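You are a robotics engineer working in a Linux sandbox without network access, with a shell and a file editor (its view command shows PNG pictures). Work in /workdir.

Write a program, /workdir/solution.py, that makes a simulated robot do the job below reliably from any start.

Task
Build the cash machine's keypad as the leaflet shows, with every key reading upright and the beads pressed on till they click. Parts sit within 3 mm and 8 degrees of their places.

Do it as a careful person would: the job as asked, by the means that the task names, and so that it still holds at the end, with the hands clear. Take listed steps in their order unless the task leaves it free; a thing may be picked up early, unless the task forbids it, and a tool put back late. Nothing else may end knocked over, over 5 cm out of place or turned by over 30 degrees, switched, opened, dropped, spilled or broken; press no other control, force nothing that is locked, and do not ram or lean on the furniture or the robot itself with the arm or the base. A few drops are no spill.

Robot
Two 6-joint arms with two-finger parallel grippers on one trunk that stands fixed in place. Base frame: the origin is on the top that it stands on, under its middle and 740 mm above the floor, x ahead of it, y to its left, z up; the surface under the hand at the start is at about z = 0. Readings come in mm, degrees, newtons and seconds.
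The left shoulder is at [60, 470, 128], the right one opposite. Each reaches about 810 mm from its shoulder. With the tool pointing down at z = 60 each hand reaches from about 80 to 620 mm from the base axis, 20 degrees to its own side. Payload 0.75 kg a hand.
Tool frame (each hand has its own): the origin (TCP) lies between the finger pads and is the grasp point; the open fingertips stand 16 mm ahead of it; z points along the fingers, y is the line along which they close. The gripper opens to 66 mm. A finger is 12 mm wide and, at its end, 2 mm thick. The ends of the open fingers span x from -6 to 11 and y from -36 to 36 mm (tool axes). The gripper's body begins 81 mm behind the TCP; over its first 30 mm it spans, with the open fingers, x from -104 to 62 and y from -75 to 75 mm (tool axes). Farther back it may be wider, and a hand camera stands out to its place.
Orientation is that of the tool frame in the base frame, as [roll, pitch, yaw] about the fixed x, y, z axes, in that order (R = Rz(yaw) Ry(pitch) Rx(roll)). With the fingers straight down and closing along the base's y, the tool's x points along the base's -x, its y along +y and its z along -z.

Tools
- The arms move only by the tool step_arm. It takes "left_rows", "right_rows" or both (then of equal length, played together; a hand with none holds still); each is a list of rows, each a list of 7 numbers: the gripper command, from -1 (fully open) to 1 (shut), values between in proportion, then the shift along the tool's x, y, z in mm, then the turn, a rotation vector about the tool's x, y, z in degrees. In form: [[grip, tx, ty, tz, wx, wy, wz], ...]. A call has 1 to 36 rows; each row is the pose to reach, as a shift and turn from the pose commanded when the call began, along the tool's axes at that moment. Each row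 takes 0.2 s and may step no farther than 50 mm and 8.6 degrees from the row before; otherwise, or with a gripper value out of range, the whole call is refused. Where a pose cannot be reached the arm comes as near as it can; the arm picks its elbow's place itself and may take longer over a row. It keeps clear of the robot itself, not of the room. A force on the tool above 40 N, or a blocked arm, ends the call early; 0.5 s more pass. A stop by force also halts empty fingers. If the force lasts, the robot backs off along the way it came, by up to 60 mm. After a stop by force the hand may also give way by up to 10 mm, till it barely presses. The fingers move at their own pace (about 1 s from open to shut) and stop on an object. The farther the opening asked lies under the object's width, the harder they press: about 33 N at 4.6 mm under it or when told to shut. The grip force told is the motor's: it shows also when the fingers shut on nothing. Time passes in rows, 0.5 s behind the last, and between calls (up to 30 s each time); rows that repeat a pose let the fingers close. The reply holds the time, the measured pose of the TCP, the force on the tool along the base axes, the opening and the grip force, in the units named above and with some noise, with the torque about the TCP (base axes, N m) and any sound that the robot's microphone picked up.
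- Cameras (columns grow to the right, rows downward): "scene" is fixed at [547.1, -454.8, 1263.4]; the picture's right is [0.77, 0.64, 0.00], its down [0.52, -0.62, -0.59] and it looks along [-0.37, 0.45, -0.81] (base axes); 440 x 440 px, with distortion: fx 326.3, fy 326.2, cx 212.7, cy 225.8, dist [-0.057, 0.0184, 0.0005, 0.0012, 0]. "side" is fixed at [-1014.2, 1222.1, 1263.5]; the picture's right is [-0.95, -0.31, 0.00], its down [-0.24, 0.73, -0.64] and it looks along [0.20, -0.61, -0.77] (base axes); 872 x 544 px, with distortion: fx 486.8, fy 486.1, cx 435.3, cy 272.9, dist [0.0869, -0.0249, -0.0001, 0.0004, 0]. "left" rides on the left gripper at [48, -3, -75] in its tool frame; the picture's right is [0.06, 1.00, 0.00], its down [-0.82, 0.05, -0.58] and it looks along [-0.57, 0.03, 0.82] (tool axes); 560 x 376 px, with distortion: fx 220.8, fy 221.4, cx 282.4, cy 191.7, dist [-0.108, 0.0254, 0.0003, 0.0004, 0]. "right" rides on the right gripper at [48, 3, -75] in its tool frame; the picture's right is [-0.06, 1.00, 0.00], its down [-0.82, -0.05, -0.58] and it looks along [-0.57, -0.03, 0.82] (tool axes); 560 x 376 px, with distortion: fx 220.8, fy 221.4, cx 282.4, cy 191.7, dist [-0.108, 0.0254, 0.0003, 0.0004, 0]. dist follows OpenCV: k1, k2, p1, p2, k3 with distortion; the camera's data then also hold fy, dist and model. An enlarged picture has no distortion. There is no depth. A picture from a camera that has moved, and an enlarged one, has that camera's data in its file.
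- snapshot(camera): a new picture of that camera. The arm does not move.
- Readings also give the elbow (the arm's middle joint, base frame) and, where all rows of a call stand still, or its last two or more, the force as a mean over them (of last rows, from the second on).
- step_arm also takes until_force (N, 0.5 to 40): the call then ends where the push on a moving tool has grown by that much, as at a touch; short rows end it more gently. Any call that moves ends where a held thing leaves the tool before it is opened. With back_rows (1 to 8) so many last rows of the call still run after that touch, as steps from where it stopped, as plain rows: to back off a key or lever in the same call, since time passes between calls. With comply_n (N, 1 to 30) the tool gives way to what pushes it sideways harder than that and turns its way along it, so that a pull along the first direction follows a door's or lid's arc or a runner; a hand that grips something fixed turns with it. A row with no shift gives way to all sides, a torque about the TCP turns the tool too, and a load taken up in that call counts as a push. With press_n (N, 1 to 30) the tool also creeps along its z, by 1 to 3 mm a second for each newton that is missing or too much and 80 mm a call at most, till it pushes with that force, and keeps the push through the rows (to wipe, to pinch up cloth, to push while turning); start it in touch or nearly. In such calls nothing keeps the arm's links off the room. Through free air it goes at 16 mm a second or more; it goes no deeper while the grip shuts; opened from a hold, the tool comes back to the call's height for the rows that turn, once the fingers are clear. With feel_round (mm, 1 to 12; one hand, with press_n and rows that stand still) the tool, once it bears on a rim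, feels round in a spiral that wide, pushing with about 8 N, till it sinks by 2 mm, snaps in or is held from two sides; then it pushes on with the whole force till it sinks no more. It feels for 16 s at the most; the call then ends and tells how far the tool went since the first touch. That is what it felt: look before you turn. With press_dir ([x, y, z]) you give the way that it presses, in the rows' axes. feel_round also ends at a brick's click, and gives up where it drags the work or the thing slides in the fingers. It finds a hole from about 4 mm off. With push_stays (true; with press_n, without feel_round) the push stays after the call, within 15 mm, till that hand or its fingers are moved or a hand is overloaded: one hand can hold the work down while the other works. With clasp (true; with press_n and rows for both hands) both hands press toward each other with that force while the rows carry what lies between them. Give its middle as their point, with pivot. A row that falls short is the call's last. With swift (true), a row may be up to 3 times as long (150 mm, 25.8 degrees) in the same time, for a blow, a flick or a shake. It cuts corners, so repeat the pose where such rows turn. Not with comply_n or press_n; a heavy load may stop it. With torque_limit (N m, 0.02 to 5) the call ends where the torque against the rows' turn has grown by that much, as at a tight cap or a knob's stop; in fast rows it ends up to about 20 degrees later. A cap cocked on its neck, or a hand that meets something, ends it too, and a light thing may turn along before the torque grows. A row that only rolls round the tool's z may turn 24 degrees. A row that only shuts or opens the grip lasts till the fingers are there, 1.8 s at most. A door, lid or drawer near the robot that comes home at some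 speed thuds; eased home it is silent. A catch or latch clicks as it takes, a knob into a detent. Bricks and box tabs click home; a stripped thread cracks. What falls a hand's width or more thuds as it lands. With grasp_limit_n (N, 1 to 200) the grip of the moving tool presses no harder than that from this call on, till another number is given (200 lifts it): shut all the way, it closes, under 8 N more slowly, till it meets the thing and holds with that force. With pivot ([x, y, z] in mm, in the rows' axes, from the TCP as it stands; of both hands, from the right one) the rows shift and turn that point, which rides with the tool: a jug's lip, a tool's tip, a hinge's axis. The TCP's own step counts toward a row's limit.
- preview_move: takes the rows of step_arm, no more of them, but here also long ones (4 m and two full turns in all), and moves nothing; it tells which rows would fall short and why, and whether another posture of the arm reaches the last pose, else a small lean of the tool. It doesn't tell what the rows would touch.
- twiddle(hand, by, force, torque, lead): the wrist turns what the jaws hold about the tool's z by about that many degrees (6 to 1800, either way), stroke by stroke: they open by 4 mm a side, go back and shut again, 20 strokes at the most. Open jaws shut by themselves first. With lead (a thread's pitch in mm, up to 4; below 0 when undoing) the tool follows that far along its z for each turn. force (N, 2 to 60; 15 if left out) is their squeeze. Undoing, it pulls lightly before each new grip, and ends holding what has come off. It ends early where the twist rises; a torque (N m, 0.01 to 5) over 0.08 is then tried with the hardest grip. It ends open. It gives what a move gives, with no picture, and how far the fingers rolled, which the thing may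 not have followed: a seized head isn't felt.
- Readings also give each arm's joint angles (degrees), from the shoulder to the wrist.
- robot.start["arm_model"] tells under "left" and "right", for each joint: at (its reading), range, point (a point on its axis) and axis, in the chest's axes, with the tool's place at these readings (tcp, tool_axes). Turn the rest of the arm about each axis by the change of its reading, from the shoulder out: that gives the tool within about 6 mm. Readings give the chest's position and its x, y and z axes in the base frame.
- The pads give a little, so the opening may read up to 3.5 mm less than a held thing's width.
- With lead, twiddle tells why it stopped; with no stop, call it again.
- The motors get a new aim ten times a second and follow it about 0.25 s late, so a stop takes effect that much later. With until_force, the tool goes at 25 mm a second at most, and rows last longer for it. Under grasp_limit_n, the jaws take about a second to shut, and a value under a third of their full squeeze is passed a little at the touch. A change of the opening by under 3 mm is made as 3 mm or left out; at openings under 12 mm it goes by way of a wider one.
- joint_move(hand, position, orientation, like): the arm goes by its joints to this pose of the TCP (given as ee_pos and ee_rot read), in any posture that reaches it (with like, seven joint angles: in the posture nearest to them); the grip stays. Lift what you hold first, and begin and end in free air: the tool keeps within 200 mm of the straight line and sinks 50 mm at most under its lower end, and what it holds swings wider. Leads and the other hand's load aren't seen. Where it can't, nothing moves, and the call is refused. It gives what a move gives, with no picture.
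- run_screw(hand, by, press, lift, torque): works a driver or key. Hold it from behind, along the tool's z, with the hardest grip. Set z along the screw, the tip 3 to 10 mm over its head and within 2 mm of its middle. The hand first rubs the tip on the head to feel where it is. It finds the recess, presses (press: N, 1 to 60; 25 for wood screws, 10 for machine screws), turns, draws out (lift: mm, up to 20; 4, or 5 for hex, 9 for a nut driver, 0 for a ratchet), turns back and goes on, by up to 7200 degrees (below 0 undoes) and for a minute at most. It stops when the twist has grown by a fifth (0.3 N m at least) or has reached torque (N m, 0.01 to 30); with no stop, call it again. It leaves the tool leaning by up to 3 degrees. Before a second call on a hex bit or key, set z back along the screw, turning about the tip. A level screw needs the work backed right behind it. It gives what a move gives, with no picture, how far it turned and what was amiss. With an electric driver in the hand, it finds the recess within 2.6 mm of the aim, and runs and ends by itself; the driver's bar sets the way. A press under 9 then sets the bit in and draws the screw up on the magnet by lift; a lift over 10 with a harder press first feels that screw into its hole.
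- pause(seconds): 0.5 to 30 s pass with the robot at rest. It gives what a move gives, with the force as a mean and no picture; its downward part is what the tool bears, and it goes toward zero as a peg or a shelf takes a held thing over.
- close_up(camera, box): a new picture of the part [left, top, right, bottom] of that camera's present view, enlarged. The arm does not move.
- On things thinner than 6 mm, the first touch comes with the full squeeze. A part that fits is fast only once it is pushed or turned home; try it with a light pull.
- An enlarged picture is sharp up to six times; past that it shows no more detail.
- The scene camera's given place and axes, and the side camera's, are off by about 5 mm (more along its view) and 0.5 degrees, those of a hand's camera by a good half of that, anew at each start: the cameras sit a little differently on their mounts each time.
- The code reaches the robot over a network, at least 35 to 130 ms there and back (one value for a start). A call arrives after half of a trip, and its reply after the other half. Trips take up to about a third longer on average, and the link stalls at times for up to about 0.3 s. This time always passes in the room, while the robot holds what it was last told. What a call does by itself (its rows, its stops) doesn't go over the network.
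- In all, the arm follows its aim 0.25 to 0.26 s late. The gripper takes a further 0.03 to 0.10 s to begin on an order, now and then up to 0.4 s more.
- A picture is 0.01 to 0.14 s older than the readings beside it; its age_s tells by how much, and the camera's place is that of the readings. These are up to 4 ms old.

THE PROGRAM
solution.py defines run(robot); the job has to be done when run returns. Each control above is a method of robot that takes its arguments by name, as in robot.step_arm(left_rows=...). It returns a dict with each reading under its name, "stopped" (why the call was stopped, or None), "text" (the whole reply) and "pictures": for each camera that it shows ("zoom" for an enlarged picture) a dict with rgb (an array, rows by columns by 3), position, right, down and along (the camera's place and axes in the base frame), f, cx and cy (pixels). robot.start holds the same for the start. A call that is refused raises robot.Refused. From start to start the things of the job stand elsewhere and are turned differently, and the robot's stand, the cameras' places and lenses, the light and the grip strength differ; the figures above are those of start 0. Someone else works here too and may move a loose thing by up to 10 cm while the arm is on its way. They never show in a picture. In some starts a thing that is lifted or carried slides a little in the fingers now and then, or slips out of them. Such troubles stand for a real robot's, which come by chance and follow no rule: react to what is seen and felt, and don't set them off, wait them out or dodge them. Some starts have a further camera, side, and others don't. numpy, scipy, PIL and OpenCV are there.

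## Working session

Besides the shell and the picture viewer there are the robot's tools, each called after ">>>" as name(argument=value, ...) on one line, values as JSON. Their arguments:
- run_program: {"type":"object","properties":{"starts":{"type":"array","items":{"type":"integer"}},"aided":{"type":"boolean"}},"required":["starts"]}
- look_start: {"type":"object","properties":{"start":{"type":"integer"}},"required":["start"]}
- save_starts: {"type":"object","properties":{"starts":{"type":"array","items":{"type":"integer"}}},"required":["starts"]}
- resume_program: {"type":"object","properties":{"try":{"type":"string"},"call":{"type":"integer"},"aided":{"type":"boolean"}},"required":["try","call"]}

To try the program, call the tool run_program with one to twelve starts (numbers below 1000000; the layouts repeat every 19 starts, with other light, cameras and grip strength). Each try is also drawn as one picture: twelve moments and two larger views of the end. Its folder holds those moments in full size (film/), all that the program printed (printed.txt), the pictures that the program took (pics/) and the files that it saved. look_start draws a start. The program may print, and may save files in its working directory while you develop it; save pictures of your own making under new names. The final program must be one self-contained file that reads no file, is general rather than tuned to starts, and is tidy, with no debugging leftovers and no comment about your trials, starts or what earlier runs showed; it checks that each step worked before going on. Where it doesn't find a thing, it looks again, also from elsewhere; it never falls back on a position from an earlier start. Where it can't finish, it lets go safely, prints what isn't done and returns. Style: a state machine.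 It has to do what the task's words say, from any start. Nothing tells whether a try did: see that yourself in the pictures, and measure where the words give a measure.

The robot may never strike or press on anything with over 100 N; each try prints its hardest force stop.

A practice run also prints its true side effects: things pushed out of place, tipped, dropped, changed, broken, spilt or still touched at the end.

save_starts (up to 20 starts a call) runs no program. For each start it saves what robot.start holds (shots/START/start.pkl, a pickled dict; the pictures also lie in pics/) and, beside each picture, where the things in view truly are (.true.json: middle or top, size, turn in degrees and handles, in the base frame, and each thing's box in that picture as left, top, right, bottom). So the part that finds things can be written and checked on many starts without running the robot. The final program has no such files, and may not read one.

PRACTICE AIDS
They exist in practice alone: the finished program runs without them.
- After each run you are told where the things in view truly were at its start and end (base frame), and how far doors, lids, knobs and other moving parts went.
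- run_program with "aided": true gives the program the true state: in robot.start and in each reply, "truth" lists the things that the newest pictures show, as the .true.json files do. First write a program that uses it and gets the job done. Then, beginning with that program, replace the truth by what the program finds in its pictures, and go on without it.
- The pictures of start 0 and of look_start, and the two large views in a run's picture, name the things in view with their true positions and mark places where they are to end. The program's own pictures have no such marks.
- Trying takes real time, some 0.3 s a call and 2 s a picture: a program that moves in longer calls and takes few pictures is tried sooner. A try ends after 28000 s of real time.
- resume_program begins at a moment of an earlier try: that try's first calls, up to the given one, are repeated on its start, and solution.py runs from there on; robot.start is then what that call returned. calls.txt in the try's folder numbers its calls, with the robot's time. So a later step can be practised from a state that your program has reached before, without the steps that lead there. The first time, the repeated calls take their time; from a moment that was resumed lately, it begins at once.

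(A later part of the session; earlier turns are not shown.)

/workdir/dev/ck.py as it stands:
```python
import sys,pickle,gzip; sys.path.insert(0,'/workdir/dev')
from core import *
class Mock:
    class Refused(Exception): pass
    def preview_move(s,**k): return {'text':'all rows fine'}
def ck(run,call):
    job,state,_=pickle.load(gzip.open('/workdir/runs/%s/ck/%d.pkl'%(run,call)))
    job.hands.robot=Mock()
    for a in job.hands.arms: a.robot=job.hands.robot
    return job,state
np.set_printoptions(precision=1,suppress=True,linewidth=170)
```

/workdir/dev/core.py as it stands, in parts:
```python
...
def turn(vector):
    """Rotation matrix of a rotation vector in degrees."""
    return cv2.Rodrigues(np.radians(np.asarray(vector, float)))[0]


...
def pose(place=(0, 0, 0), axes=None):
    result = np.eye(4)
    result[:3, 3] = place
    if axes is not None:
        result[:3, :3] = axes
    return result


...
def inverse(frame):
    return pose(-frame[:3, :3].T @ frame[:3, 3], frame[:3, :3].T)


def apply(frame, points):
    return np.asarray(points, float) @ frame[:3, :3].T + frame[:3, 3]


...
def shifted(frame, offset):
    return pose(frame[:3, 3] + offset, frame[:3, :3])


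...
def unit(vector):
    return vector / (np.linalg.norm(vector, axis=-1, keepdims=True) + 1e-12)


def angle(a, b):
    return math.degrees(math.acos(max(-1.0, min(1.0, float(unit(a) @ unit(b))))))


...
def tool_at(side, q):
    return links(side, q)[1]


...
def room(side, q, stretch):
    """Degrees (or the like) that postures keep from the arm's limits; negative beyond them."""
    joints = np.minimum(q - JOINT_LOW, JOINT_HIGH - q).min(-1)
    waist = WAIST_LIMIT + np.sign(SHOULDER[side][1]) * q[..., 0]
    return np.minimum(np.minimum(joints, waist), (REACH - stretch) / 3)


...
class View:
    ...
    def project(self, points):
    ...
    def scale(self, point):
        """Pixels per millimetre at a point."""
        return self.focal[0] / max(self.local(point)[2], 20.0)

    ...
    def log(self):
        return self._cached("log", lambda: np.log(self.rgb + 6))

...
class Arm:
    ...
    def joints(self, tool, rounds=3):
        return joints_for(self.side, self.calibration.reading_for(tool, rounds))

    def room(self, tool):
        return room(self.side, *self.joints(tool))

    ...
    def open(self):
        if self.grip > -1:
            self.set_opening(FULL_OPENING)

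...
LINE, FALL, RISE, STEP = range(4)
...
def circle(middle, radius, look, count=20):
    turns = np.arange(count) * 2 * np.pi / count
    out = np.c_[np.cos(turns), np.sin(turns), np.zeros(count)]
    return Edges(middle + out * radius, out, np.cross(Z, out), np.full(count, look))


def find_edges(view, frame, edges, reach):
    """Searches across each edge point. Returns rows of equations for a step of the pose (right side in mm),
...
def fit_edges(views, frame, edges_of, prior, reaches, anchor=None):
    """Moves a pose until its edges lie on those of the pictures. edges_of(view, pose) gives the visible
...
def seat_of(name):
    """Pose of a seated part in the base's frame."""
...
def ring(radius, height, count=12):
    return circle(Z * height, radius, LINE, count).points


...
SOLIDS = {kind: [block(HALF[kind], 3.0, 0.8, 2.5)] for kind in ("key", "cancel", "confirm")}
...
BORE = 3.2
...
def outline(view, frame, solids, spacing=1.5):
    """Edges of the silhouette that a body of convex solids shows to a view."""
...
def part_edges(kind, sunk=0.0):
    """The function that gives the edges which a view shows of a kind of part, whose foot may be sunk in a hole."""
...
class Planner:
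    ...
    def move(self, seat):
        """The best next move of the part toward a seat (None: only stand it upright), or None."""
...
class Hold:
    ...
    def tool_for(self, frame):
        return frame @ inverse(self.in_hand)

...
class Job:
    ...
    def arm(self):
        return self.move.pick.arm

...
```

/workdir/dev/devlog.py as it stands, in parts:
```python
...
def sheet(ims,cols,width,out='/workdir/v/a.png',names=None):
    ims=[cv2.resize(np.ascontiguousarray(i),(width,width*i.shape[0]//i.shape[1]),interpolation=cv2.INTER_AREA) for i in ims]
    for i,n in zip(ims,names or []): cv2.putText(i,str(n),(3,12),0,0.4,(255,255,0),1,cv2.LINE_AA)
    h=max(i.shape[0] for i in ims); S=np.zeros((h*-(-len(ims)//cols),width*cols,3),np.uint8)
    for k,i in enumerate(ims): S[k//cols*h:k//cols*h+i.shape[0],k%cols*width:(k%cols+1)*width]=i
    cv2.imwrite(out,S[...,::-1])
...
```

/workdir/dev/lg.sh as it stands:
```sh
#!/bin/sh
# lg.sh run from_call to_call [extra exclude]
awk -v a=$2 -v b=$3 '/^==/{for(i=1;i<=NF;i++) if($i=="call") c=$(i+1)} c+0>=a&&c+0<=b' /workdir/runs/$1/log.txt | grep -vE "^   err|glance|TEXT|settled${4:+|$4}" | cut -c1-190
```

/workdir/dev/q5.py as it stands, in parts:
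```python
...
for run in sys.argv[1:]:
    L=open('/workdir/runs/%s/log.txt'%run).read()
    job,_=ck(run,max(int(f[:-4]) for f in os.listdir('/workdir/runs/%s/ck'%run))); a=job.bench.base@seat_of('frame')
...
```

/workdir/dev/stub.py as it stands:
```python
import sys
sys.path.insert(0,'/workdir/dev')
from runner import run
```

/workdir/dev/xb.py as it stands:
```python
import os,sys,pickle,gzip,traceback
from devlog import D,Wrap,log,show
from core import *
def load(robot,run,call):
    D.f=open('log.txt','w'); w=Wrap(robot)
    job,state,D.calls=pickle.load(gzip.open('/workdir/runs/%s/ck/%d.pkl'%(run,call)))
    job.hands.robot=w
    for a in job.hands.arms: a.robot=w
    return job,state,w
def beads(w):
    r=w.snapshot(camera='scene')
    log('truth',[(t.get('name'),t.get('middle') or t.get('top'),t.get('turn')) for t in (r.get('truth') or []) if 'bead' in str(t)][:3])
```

View /workdir/v/a.png

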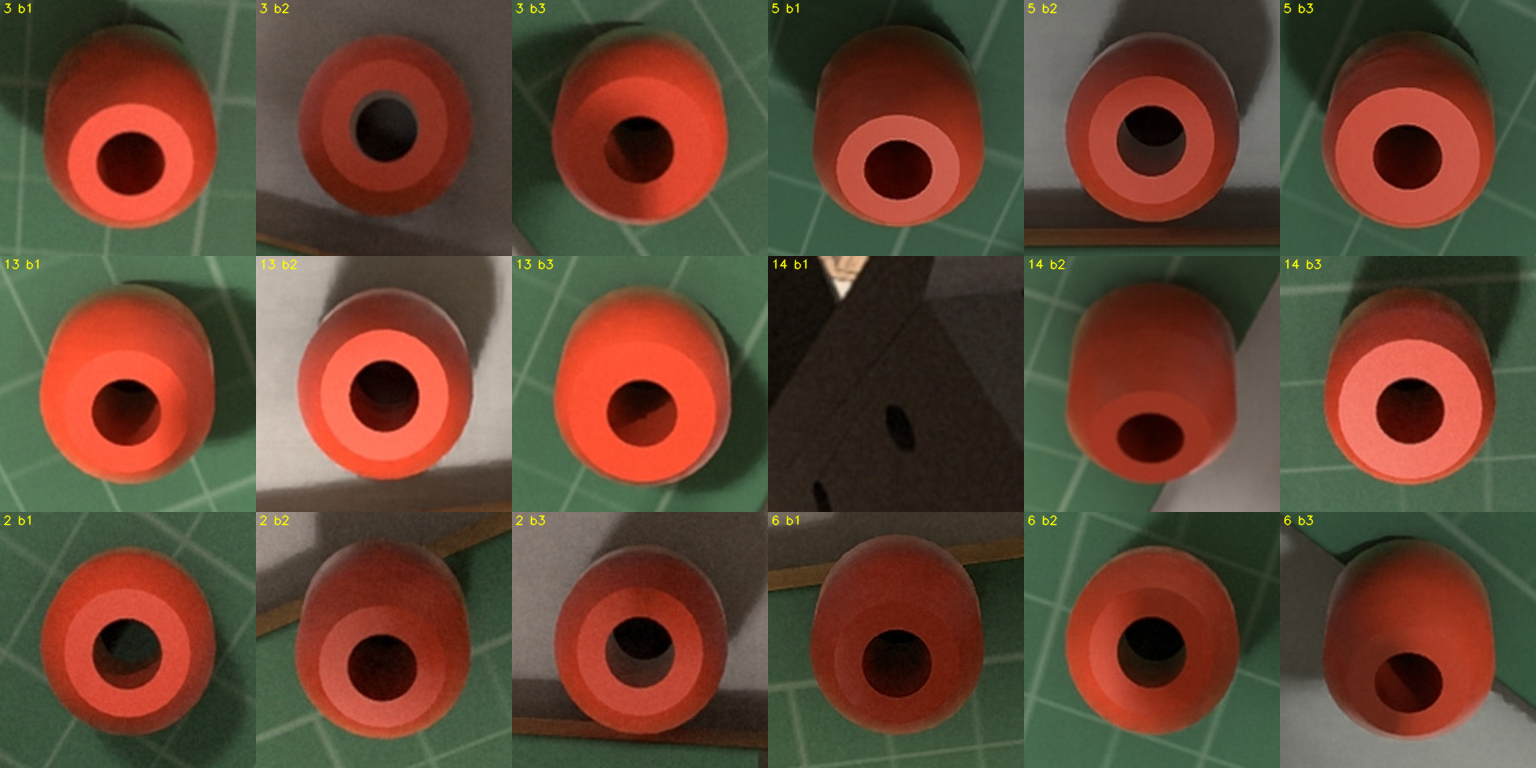

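```bash
cd /workdir
cat > dev/q6.py <<'E'
import sys,re,glob,pickle; sys.path.insert(0,'/workdir/dev')
from devlog import *
from core import *
out=[]
for d in sorted(glob.glob('/workdir/runs/019_start*'))+['/workdir/runs/020_start13']:
    run=d.split('/')[-1]
    for p in sorted(glob.glob(d+'/dbg/*.pkl')):
        r=pickle.load(open(p,'rb'))
        if r[6]=='bead': out.append((run,int(p[-7:-4]),angle(r[7][:3,2],unit(r[4][:3,3]-r[7][:3,3])),r[7][2,3],r[7][2,2]))
pickle.dump(out,open('/tmp/beads.pkl','wb')); print(len(out))
sel=[o for o in out if 58<o[2]<122][:18]
ims,names=[],[]
for run,n,a,z,up in sel:
    v,k,f=load(run,n); u=v.project(f[:3,3]); r=int(13*v.scale(f[:3,3])); x,y=int(u[0]),int(u[1])
    im=np.pad(v.rgb.astype(np.uint8),((r,r),(r,r),(0,0)))[y:y+2*r,x:x+2*r]
    ims.append(cv2.resize(im,(300,300),interpolation=cv2.INTER_CUBIC)); names.append('%s %d a%d'%(run[4:],n,a))
sheet(ims,5,300,names=names)
E
python3 dev/q6.py
```

```text
173
```

View /workdir/v/a.png

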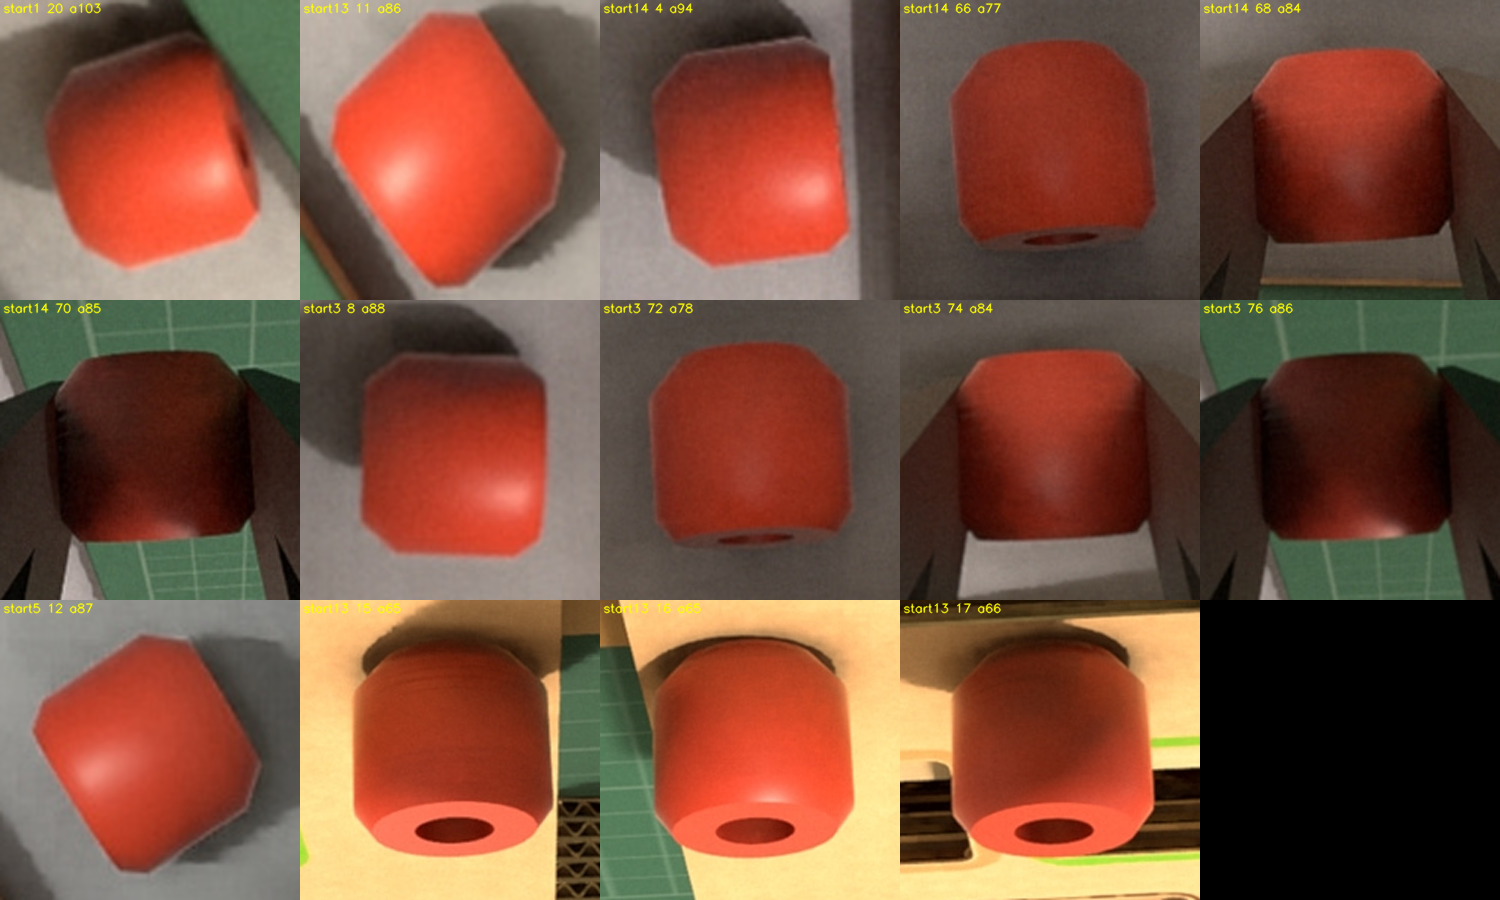

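```bash
cd /workdir/dev; cat > q7.py <<'E'
import sys,pickle; sys.path.insert(0,'/workdir/dev')
from devlog import *
import core
from core import *
from scipy.optimize import minimize
np.set_printoptions(precision=2,suppress=True,linewidth=170)
B=pickle.load(open('/tmp/beads.pkl','rb'))
S=[load(r,n) for r,n,a,z,up in B if 58<a<122]
FL=pose(axes=turn(X*180))
def setp(p):
    rt,zt,rb,zb,R,H=p
    core.SOLIDS['bead']=[np.concatenate([ring(r,z,32) for r,z in ((rt,H),(R,zt),(R,zb),(rb,-H))])]
def cost(v,f):
    fit=fit_edges([v],f,part_edges('bead'),(6,6,8,2,2,2),(1.2,0.8,0.5))
    d,m,found,ins=find_edges(v,fit.pose,part_edges('bead')(v,fit.pose),0.8)
    return np.mean(np.where(found,np.minimum(m**2,0.16),0.16)[ins])**.5,fit.pose
p=np.array([5.6,4.2,6.9,-5.5,8.5,7.5]); setp(p)
F=[]
for v,k,f in S:
    a,b=cost(v,f),cost(v,f@FL); print('%.3f %.3f'%(a[0],b[0]),end=' | '); F.append(min(a,b,key=lambda t:t[0])[1])
def tot(p):
    setp(p); return np.mean([cost(v,f)[0] for (v,_,_),f in zip(S,F)])
r=minimize(tot,p,method='Nelder-Mead',options=dict(maxfev=150,initial_simplex=np.r_[[p],p+np.diag([.3,.3,.3,.3,.1,.1])])); print(r.x,r.fun,tot(p))
E
time python3 q7.py
```

```text
0.200 0.264 | 0.217 0.282 | 0.192 0.262 | 0.226 0.169 | 0.220 0.211 | 0.246 0.229 | 0.188 0.258 | 0.226 0.158 | 0.228 0.235 | 0.249 0.237 | 0.218 0.275 | 0.224 0.065 | 0.231 0.119 | 0.214 0.116 | [ 5.61  4.56  6.88 -5.31  8.32  7.52] 0.16651002370974075 0.18202801601367763
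real	0m15.021s
user	0m14.936s
sys	0m0.095s
```

```bash
cd /workdir/dev; cat > q8.py <<'E'
import sys,pickle,re; sys.path.insert(0,'/workdir/dev')
from devlog import *
import core
from core import *
B=pickle.load(open('/tmp/beads.pkl','rb'))
FL=pose(axes=turn(X*180))
core.SOLIDS['bead']=[np.concatenate([ring(r,z,24) for r,z in ((5.55,7.5),(8.45,4.5),(8.45,-5.4),(6.9,-7.5))])]
def edges(view,frame):
    sight=unit(apply(inverse(frame),view.eye)); e=outline(view,frame,core.SOLIDS['bead'])
    if abs(sight[2])<0.3: return e
    end=math.copysign(7.5,sight[2])*Z
    return e+circle(end,BORE,RISE)+circle(end,5.55 if sight[2]>0 else 6.9,STEP,30)
def cost(v,f):
    fit=fit_edges([v],f,edges,(6,6,8,2,2,2),(1.5,0.8,0.5))
    d,m,found,ins=find_edges(v,fit.pose,edges(v,fit.pose),0.6)
    return np.mean(np.where(found,np.minimum(m**2,0.16),0.16)[ins])**.5,fit.support
cur=None
for run,n,a,z,up in B:
    L=open('/workdir/runs/%s/log.txt'%run).read(); i=L.index('pic %d call'%n); st=re.findall(r'== (\w+) (.*) call',L[:i]) or [('X','X')]
    if st[-1][0] not in('SURVEY','PICK','CHECK'): continue
    v,k,f=load(run,n); f=f@FL if f[2,2]<0 else f
    a_,b_=cost(v,f),cost(v,f@FL)
    if run!=cur: print('\n'+run,end=' '); cur=run
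    print('%s%s%s:%+.0f/%+.0f'%(st[-1][0][0],st[-1][1][-1] if st[-1][0]!='SURVEY' else '','L' if abs(up)<.5 else '',100*(b_[0]-a_[0]),100*(a_[1]-b_[1])),end=' ')
E
time python3 q8.py
```

```text
019_start1 SL:-7/-18 S:+0/+3 S:-1/+1 
019_start10 S:+3/+4 S:-2/+0 S:-2/-5 
019_start13 S:+0/-2 S:-2/-12 SL:+12/+27 P1:+3/+8 P1:-2/-8 C1:-1/-2 P2:+1/+9 P2:-0/-8 C2:-2/-15 P3L:-5/-9 P3L:-7/-19 P3:-4/-14 P3:-7/-21 C3:-3/-8 C3:-7/-22 C3:-5/-14 
019_start14 SL:-11/-25 S:-2/-6 S:-1/+0 P1:-1/-3 P1:+2/+2 C1:-0/+8 P2:+1/-3 P2:+4/+14 C2:+2/+5 P3L:-10/-27 P3L:-8/-12 P3:-15/-32 P3:-9/-23 C3:-2/-7 C3:-2/-6 C3:-4/-10 
019_start16 S:-1/-7 S:+1/+4 S:+2/+2 
019_start2 S:+3/+11 S:-3/-9 S:-2/-4 P1:-5/-9 P1:-0/-7 C1:-0/+4 P2:-2/+6 P2:-2/-5 C2:+2/+3 P3:+1/+6 P3:+1/-1 C3:+4/+16 
019_start3 S:-3/-8 SL:-9/-19 S:+3/+4 P1:+0/+8 P1:-1/-1 P1:-2/-4 P1:-3/-5 C1:-2/-6 P2:-1/-3 P2:+3/+7 C2:-3/-11 P3L:-8/-18 P3L:-2/-12 P3:-4/-7 P3:-5/-10 C3:-3/+0 C3:-4/-11 C3:-6/-19 
019_start5 S:-1/+1 S:-3/-8 SL:+14/+27 P1:-0/+7 P1:+1/+5 C1:+4/-1 C1:+0/-1 P2:+0/+17 P2:+2/+4 C2:+3/+9 P3L:-9/-19 P3L:-7/-10 P3:-8/-20 P3:-9/-18 C3:-3/-9 C3:-5/-14 C3:-5/-16 
019_start6 S:-0/-3 S:+1/+0 S:+0/+2 P1:-0/+3 P1:+0/-4 C1:+2/-1 C1:+0/+22 P2:+2/+9 P2:+3/+8 C2:-1/+9 P3:-0/-4 P3:+1/+7 C3:-1/+0 
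019_start8 S:+0/+5 S:-0/-0 S:-2/-4 P1:+2/+13 P1:-1/-0 C1:+3/+8 P2:+8/+13 P2:-1/-9 C2:+0/-1 P3:-1/+5 P3:+3/+11 C3:-0/+15 
real	0m2.780s
user	0m2.895s
sys	0m0.064s
```

```bash
cd /workdir/dev; grep -h SOUND ../runs/01[5-9]*/log.txt | sort | uniq -c; ls ../runs/019_start3/ck | sort -n | awk '$1+0>250 && $1+0<285' | tr '\n' ' '; cat > q9.py <<'E'
from ck import *
import core
job,st=ck('019_start3',271); print(st)
hold=job.hold; arm=hold.arm
goal=hold.tool_for(shifted(job.bench.base@seat_of('bead 1'),20*Z))
print(arm.q,arm.joints(goal),arm.room(goal),arm.room(job.move.put.tool),job.bench.base[:3,3], job.move.put.grasp.lean)
for q in np.linspace(arm.q,arm.joints(goal)[0],6): print(q,tool_at('right',q)[:3,3])
E
python3 q9.py
```

```text
      1    SOUND ['heard: pop']
     21    SOUND ['heard: snap']
257.pkl 259.pkl 271.pkl 280.pkl State.RECOVER
[ 42.1  39.7  64.1  -3.3  81.4 121.3] (array([  52. ,   59.9,   20.5,    2.9,  108.2, -160.2]), np.float64(604.006829192786)) -2.3356097309286574 6.526908868097887 [ 336.8 -111.7   32. ] 0.0
[ 42.1  39.7  64.1  -3.3  81.4 121.3] [ 446.9 -135.8   50.1]
[44.1 43.8 55.4 -2.  86.7 65. ] [ 443.2 -108.8   57. ]
[46.1 47.8 46.7 -0.8 92.1  8.7] [435.8 -83.9  63.5]
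[ 48.1  51.8  37.9   0.5  97.5 -47.6] [425.  -61.5  69.4]
[  50.    55.9   29.2    1.7  102.8 -103.9] [411.  -42.1  74.8]
[  52.    59.9   20.5    2.9  108.2 -160.2] [394.1 -26.   79.5]
```

```bash
cd /workdir; wc -l src/*.py; cat dev/build.sh; cat dev/stub.py; cat dev/runner.py
```

```text
    85 src/a_geom.py
    62 src/b_kin.py
   215 src/c_view.py
   285 src/d_arm.py
   138 src/e_edges.py
    88 src/f_parts.py
   294 src/g_find.py
   322 src/h_bench.py
    70 src/i_plan.py
    93 src/j_hands.py
   216 src/k_grasp.py
   125 src/l_scout.py
   388 src/m_job.py
  2381 total
#!/bin/sh
cd /workdir && python3 - <<'P'
import glob,re
t='\n'.join(open(f).read() for f in sorted(glob.glob('src/*.py')))
t=re.sub(r'\n{4,}','\n\n\n',t).rstrip()+'\n'
open('dev/core.py','w').write(t)
P
import sys
sys.path.insert(0,'/workdir/dev')
from runner import run
import os,sys,pickle,gzip,traceback,json,shutil
def run(robot,resume=None):
    from devlog import D,Wrap,log
    import core
    D.f=open('log.txt','w'); w=Wrap(robot)
    try:
        if resume:
            job,state,D.calls=pickle.load(gzip.open('/workdir/runs/%s/ck/%d.pkl'%resume))
            job.hands.robot=w
            for a in job.hands.arms: a.robot=w
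            job.run(state)
        else: core.Job(w).run()
    except Exception: traceback.print_exc(file=D.f); traceback.print_exc()
    import resource; log('END calls',D.calls,'t',D.t,'MB',resource.getrusage(0).ru_maxrss//1024)
```

```bash
cd /workdir; cat src/m_job.py
```

```text
# ---------------------------------------------------------------- carrying a part

class Hold:
    """A part between the fingers, and how it sits there."""

    SLIDES = [(0, 0, 0, 0, 0, 4), (0, 0, 0, 4, 0, 0), (0, 0, 0, -4, 0, 0), (0, 12, 0, 0, 0, 0), (0, -12, 0, 0, 0, 0),
              (0, 0, 0, 0, 0, 8), (0, 0, 0, 0, 0, -4)]

    def __init__(self, hands, part, stance, in_hand):
        self.hands, self.part, self.arm, self.origin = hands, part, stance.arm, stance
        self.exact = part.kind not in ("frame", "stick") and np.abs(stance.frame[2, :3]).max() > 0.99999
        squared = step_to(in_hand @ stance.grasp.tool @ pose(Z * TIP), pose(Z * TIP)) * (0, 1, 0, 1, 0, 1)
        self.in_hand = nudged(pose(Z * TIP), squared) @ pose(-Z * TIP) @ inverse(stance.grasp.tool)

    @property
    def frame(self):
        return self.arm.tool @ self.in_hand

    def tool_for(self, frame):
        return frame @ inverse(self.in_hand)

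    def look(self):
        """Measures how the part sits in the fingers; returns the views, a whole and an enlarged one."""
        kind, axes = self.part.kind, np.kron(np.eye(2), self.arm.tool[:3, :3])
        views = [self.hands.glance(self.arm, self.part.solids(self.frame)), self.arm.picture(self.frame[:3, 3], HALF[kind][0] + 22)]
        used = [view if kind == "frame" else view.masked(None) for view in views_of(kind, views)]
        fit = self._unmoved(used) if self.exact else None
        if fit is None:
            self.exact = False
            spreads = np.diag([1.0, 4, 1.0, 2.5, 0.8, 2.0])
            fit = refit(used, kind, self.frame, axes @ spreads ** 2 @ axes.T, self.SLIDES @ axes.T)
        if fit is None:
            raise Trouble("the %s does not sit in the fingers as it should" % kind)
        self.in_hand = inverse(self.arm.tool) @ fit.pose
        log('   in hand', step_to(self.in_hand @ self.origin.grasp.tool, np.eye(4)))  #dbg
        return views

    def _unmoved(self, views):
        """Fit of a small part that sits as it was taken: its tilt and its distance from the camera, which one
        picture tells badly, are kept. None if it has moved."""
        sight = unit(self.frame[:3, 3] - views[-1].eye)
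        closing = self.arm.tool[:3, 1]
        prior = np.eye(6)
        prior[:3, :3] -= 0.97 * np.outer(closing, closing)
        prior[3:, 3:] -= 0.999 * np.outer(sight, sight)
        fit = refit(views, self.part.kind, self.frame, prior, ())
        return fit if fit and fit.support > 0.75 and norm(step_to(fit.pose, self.frame)[3:]) < 1.2 else None

    def carry(self, frame):
        load = apply(self.in_hand, load_points(self.part.kind))
        self.hands.travel(self.arm, self.tool_for(frame), load, self.hands.bench.terrain(self.part))

    def set_down(self, frame):
        """Brings the part to rest in a pose."""
        self.carry(shifted(frame, 20 * Z))
        with contextlib.suppress(Trouble):
            self.look()
        self.arm.settle(self.tool_for(shifted(frame, 0.5 * Z)), 4.0, 1.0, 3)

    def lower(self):
        """Lowers the part onto whatever is under it."""
        gap = self.hands.bench.terrain(self.part).clearance(apply(self.frame, load_points(self.part.kind)), 0)
        self.arm.slide(shifted(self.arm.tool, -max(gap, 0) * Z), 6)


def views_of(kind, views):
    """Of a whole picture and an enlarged one, those that serve to fit a kind of part."""
    return views if kind in ("frame", "stick") else views[1:]


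# ---------------------------------------------------------------- the job

ENTRY = {"switch": RECESS_DEPTH, "stick": RECESS_DEPTH, "frame": PEG_HEIGHT, "bead": PEG_HEIGHT - FRAME_THICKNESS,
         "key": FRAME_THICKNESS, "confirm": FRAME_THICKNESS, "cancel": FRAME_THICKNESS}
ASIDE = [(0, 0), (0, 0), (0, 0), (0.9, 0), (-0.9, 0), (0, 0.9), (0, -0.9), (1, 1), (-1, -1), (1, -1), (-1, 1), (0, 0)]


class State(enum.Enum):
    SURVEY, CHOOSE, PICK, STAGE, SEAT, PRESS, CHECK, REVIEW, RECOVER, END = range(10)


class Job:
    """The state machine. Each state's method does one step, checks it, and names the next state."""

    def __init__(self, robot):
        self.bench = Bench()
        self.hands = Hands(robot, self.bench)
        self.scout = Scout(self.hands, self.bench)
        self.attempts = collections.Counter()
        self.failed = []
        self.losses = 0
        self.clicked = set()
        self.step = self.part = self.move = self.stance = self.hold = None

    def run(self, state=State.SURVEY):
        mishaps = (Trouble, self.hands.robot.Refused, ValueError, IndexError, cv2.error)
        while state is not State.END:
            checkpoint(self, state)  #dbg
            try:
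                state = getattr(self, state.name.lower())()
            except mishaps as trouble:
                print("Trouble at %s: %s" % (self.step or "the start", trouble))
                log('TROUBLE', trouble if isinstance(trouble, Trouble) else __import__('traceback').format_exc())  #dbg
                state = State.RECOVER if self.allowed("recovery", 30) else State.END
        for action in ([self.hold.lower, self.let_go] if self.hold else []) + [self.hands.rest]:
            with contextlib.suppress(*mishaps):
                action()
        print("Not done: " + ", ".join(self.undone()) if self.undone() else "The keypad is built.")
        log('UNDONE', self.undone())  #dbg

    @property
    def arm(self):
        return self.move.pick.arm

    def allowed(self, what, limit):
        self.attempts[what] += 1
        return self.attempts[what] <= limit

    def unseated(self):
        seated = {part.name for part in self.bench.parts if part.seated}
        return [name for name in ORDER if name not in seated]

    def undone(self):
        silent = [name for name in ORDER if kind_of(name) == "bead" and name not in self.clicked | set(self.unseated())]
        return self.unseated() + [name + " (no click was heard)" for name in silent]

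    def survey(self):
        """Charts the bench and finds the parts that are not known."""
        if not self.allowed(("survey", self.step), 5):
            return State.END
        self.stance = None
        if not self.scout.survey():
            return State.SURVEY
        self.scout.inspect_leads()
        if self.losses or self.attempts["survey", self.step] > 2:
            self.scout.inspect_keypad()
        return State.CHOOSE

    def choose(self):
        """Plans the next move of the first part in the leaflet that is not seated."""
        self.stance = None
        if not self.unseated():
            return State.REVIEW
        self.step = self.unseated()[0]
        if self.scout.missing() and self.allowed(("search", self.losses), 1):
            return State.SURVEY
        if not self.allowed(self.step, 20):
            return State.END
        kind, seat = kind_of(self.step), self.bench.base @ seat_of(self.step)
        loose = [part for part in self.bench.parts if part.kind == kind and not part.seated]
        parts = [part for part in loose if part.name == self.step or kind == "bead"]
        if not parts:
            parts, seat = [part for part in loose if part.name is None], None
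        for caution in (1.0, 0.7, 0.45, 0.2, 0.0):
            moves = [(move, part) for part in parts
                     if (move := Planner(self.hands.arms, self.bench, part, self.failed, caution).move(seat))]
            if moves:
                self.move, self.part = min(moves, key=lambda option: option[0].cost)
                log(' move', self.step, self.arm.side, 'final' if self.move.final else self.move.put.frame[:3, 3], 'cost', self.move.cost, 'lean', self.move.pick.grasp.lean, angle(self.move.pick.tool[:3, 2], -Z), 'gaps', self.move.pick.gap, self.move.put.gap, 'caution', caution)  #dbg
                return State.PICK
        log('NO MOVE', self.step, [part.place for part in parts])  #dbg
        for part in parts:
            self.bench.parts.remove(part)
        return State.SURVEY

    def lose(self, part, place):
        self.losses += 1
        self.scout.relocate(part, place)
        return State.CHOOSE

    def pick(self):
        """Looks at the part once more, takes it and lifts it."""
        arm, part = self.arm, self.part
        stance = self.stance = self.move.pick
        arm.set_opening(stance.opening)
        self.hands.travel(arm, stance.tool @ pose(-Z * STANDOFF))
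        views = [self.hands.glance(arm), arm.picture(part.place, HALF[part.kind][0] + 22)]
        fit = refit(views_of(part.kind, views), part.kind, stance.frame, (3, 3, 5, 4, 4, 1.5))
        if fit is None or part.kind != "frame" and colour_match(views[1], part.kind, fit.pose) < 0.5:
            return self.lose(part, part.place)
        frame = fit.pose
        if part.kind in PEN_INSET and frame[2, 2] > 0.8:
            score, name, upright = read_face(views[1], frame, part.kind)
            log('   read', name, score)  #dbg
            if score > 0.75 and (name != part.name or norm(step_to(upright, frame)) > 1):
                self.bench.parts.remove(part)
                self.scout.add(Part(part.kind, upright, name))
                return State.CHOOSE
        if part.kind != "bead":
            frame = at_rest(views[1:], part.kind, frame, self.bench.levels(part.place))
        change = step_to(frame, stance.frame)
        part.pose = stance.frame = frame
        if norm(change[3:]) > 5 or norm(change[:3]) > 8:
            return State.CHOOSE
        arm.settle(stance.tool @ pose(-Z * 16), 1.5, 3, 2, 10)
        arm.settle(stance.tool, 1.0, 1.0, 3)
        log('   at grasp', step_to(arm.tool, stance.tool))  #dbg
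        if norm(step_to(arm.tool, stance.tool)[3:]) > 4:
            raise Trouble("something is in the fingers' way")
        in_hand = inverse(arm.tool) @ frame
        arm.set_opening(0)
        log('   shut', arm.opening, stance.grasp.width)  #dbg
        if not -4 < arm.opening - stance.grasp.width < 2:
            arm.set_opening(stance.opening)
            raise Trouble("the fingers did not close on the %s" % part.kind)
        self.hold = Hold(self.hands, part, stance, in_hand)
        if part.kind == "frame":
            self.bench.suspect(part.solids()[0])
        arm.slide(shifted(arm.tool, 22 * Z), 8)
        self.hold.look()
        self.stance = self.move.put
        return State.SEAT if self.move.final else State.STAGE

    def let_go(self, stance=None):
        """Opens the fingers as far as a stance has room for, and draws them back."""
        hold, self.hold = self.hold, None
        hold.part.pose = hold.frame
        hold.arm.set_opening((stance or hold.origin).opening)
        self.hands.withdraw()

    def stage(self):
        """Leaves the part on a free spot of the mat, from where another grasp or the other hand can go on."""
        part, frame = self.part, self.move.put.frame
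        self.hold.set_down(frame)
        log('   staged', step_to(self.hold.frame, frame))  #dbg
        if self.hold.frame[2, 3] > frame[2, 3] + 7:
            self.bench.suspect(apply(frame, CORNERS * (HALF[part.kind] + 15)))
            raise Trouble("the spot for the %s is not free" % part.kind)
        self.let_go(self.move.put)
        if frame[2, 2] > 0.8:
            part.pose = flat(*part.place[:2], MAT_TOP + HALF[part.kind][2], yaw_of(part.pose))
        if part.kind == "key" and part.name is None:
            self.scout.relocate(part, part.place)
        return State.CHOOSE

    def find_seat(self, views, name, screens):
        """A seat's pose as the views show it, from the edges of the frame or the base that the screens do not hide."""
        if name == "frame":
            return self.bench.base @ seat_of(name)
        fit = self.bench.fit_plate(views, screens, (0.1, 0.1, 0.4, 1.5, 1.5, 0.5), (2.5, 1.5, 0.8, 0.5))
        plate = fit.pose if fit else self.bench.top_plate()[0]
        if name in RECESSES:
            return plate @ seat_of(name)
        if views[0].registered:
            self.bench.part("frame").pose = flat(*plate[:2, 3], BASE_TOP + HALF["frame"][2], yaw_of(plate))
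        return (self.bench.base if kind_of(name) == "bead" else plate @ inverse(seat_of("frame"))) @ seat_of(name)

    def line_up(self, offset):
        """Brings the held part to an offset from its seat; returns the seat's pose."""
        hold = self.hold
        for _ in range(3):
            views = hold.look()
            seat = self.find_seat(views, self.step, self.part.solids(hold.frame))
            goal = hold.tool_for(shifted(seat, offset))
            miss = step_to(goal, self.arm.tool)
            log('   miss', miss)  #dbg
            if self.arm.room(goal) < -1:
                raise Trouble("the arm cannot hold the %s level over its seat" % self.part.kind)
            ok = self.arm.settle(goal, 0.45 if self.part.kind in ("switch", "stick", "frame") else 0.6, 2.5, 6)
            log('   settled', ok, step_to(goal, self.arm.tool))  #dbg
            if norm(miss[:3]) < 1.5 and norm(miss[3:5]) < 3:
                break
        return seat

    def seat(self):
        """Lowers the part into its seat; where it stays on the rim, it is lifted and tried a little aside."""
        arm, hold, kind = self.arm, self.hold, self.part.kind
        hover, push = Z * (ENTRY[kind] + 4), Z * (2.5 if kind in ("switch", "stick", "bead") else -0.3)
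        hold.carry(shifted(self.bench.base @ seat_of(self.step), hover + 5 * Z))
        arm.clicked, stops = False, []
        for aside in ASIDE:
            seat = self.line_up(hover + (*aside, 0))
            arm.slide(hold.tool_for(shifted(seat, (*aside, 0) - push)), 4, True)
            log('   down', step_to(seat, hold.frame), arm.force)  #dbg
            stops.append(hold.frame[2, 3] - seat[2, 3])
            if stops[-1] < 0.45 * ENTRY[kind] or kind in RECESSES and stops[-1] < min(max(stops) - 2.1, 2.5):
                break
            arm.slide(hold.tool_for(shifted(seat, hover)), 4)
        else:
            raise Trouble("the %s does not go into its seat" % kind)
        if kind == "bead":
            return State.PRESS
        self.let_go(self.move.put)
        return State.CHECK

    def press(self):
        """Pushes a bead home while it is held, or with the fingertips if it has been left without a click."""
        arm, held = self.arm, self.hold is not None
        if not held:
            axes = self.move.put.tool[:3, :3]
            lowest = np.array([np.clip(-40 * axes[2, 0], -4.5, 4.5), 0, TIP])
            tool = pose(apply(self.bench.base @ seat_of(self.step), Z * (HALF["bead"][2] + 2)) - axes @ lowest, axes)
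            self.hands.travel(arm, shifted(tool, 25 * Z))
            arm.set_opening(2 * BORE)
            self.hands.glance(arm)
            arm.settle(shifted(tool, 4 * Z), 0.7, 2.5)
            arm.slide(tool, 4, True)
        arm.push(26 if held else 32)
        if arm.clicked:
            self.clicked.add(self.step)
        if held:
            self.let_go(self.move.put)
        else:
            self.hands.withdraw()
            arm.set_opening(self.move.put.opening)
        return State.CHECK

    def measure(self, part, name):
        """Whether a part lies in a seat, and its pose (None if it is not seen there). It is looked at from where
        the hand is and, if that leaves doubt, from two more sides."""
        arm, kind, seat = self.hands.busy, part.kind, self.bench.base @ seat_of(name)
        radius, lenient, seen = HALF[kind][0] + 22, self.attempts["misfit", name] > 1, []
        for look in range(3):
            if look:
                toward = turn(Z * 120) @ unit((seen[-1].eye - seat[:3, 3]) * (1, 1, 0)) + 1.7 * Z
                views = self.hands.look_at(seat[:3, 3], radius, toward)
            else:
                views = [self.hands.glance(arm), arm.picture(seat[:3, 3], radius)]
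            correction = seat @ inverse(self.find_seat(views, name, part.solids(seat)))
            for view in views_of(kind, views):
                view.camera = correction @ view.camera
                seen.append(view)
            fit = refit(seen, kind, seat, (4, 4, 3, 2, 2, 2.5), sunk=0.0 if kind in ("frame", "bead") else ENTRY[kind] + 5)
            if fit:
                error = step_to(fit.pose, seat)
                log('CHECK', name, look, error)  #dbg
                height = 1.3 if kind in RECESSES and not lenient else 2.6
                if norm(error[:3]) < (7 if lenient or kind == "bead" else 4.5) and norm(error[3:5]) < 2.4 and error[5] < height:
                    return True, fit.pose
        return False, fit and fit.pose

    def check(self):
        """Makes sure that the part which was just left lies in its seat."""
        part, seat = self.part, self.bench.base @ seat_of(self.step)
        sits, frame = self.measure(part, self.step)
        if not sits and self.step not in self.clicked:
            self.attempts["misfit", self.step] += 1
            if frame is None:
                return self.lose(part, seat[:3, 3])
            part.pose = frame
            return State.CHOOSE
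        if part.kind == "bead" and self.step not in self.clicked and self.allowed(("press", self.step), 2):
            return State.PRESS
        part.pose = flat(*frame[:2, 3], seat[2, 3], yaw_of(frame)) if part.kind == "frame" else seat
        part.name, part.seated = self.step, True
        return State.CHOOSE

    def review(self):
        """Looks at every key once more; one that has been disturbed is seated anew."""
        if not self.allowed("review", 3):
            return State.END
        for name in reversed(KEY_SEATS):
            part = self.bench.part(name)
            if norm((self.hands.busy.tool[:3, 3] - part.place)[:2]) > 45:
                self.hands.look_at(part.place, 35)
            sits, frame = self.measure(part, name)
            if not sits:
                part.seated = False
                if frame is None:
                    return self.lose(part, part.place)
                part.pose = frame
                return State.CHOOSE
        return State.END

    def recover(self):
        """Frees the hand after a step went wrong: a part that is still held goes back, one that fell is looked for."""
        hold, stance, self.stance = self.hold, self.stance, None
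        if hold:
            hold.arm.set_opening(0)
            log('   recover', hold.arm.opening, hold.frame[:3, 3])  #dbg
            if hold.arm.opening < 8:
                place, self.hold = hold.frame[:3, 3], None
                self.hands.withdraw()
                return self.lose(hold.part, place)
            if self.allowed(hold, 1):
                hold.set_down(hold.origin.frame)
            elif self.allowed(hold, 3):
                hold.lower()
            self.let_go()
        elif self.hands.busy:
            self.hands.withdraw()
        self.failed += [stance] if stance else []
        return State.SURVEY if self.bench.base is None else State.CHOOSE


def run(robot):
    Job(robot).run()
```

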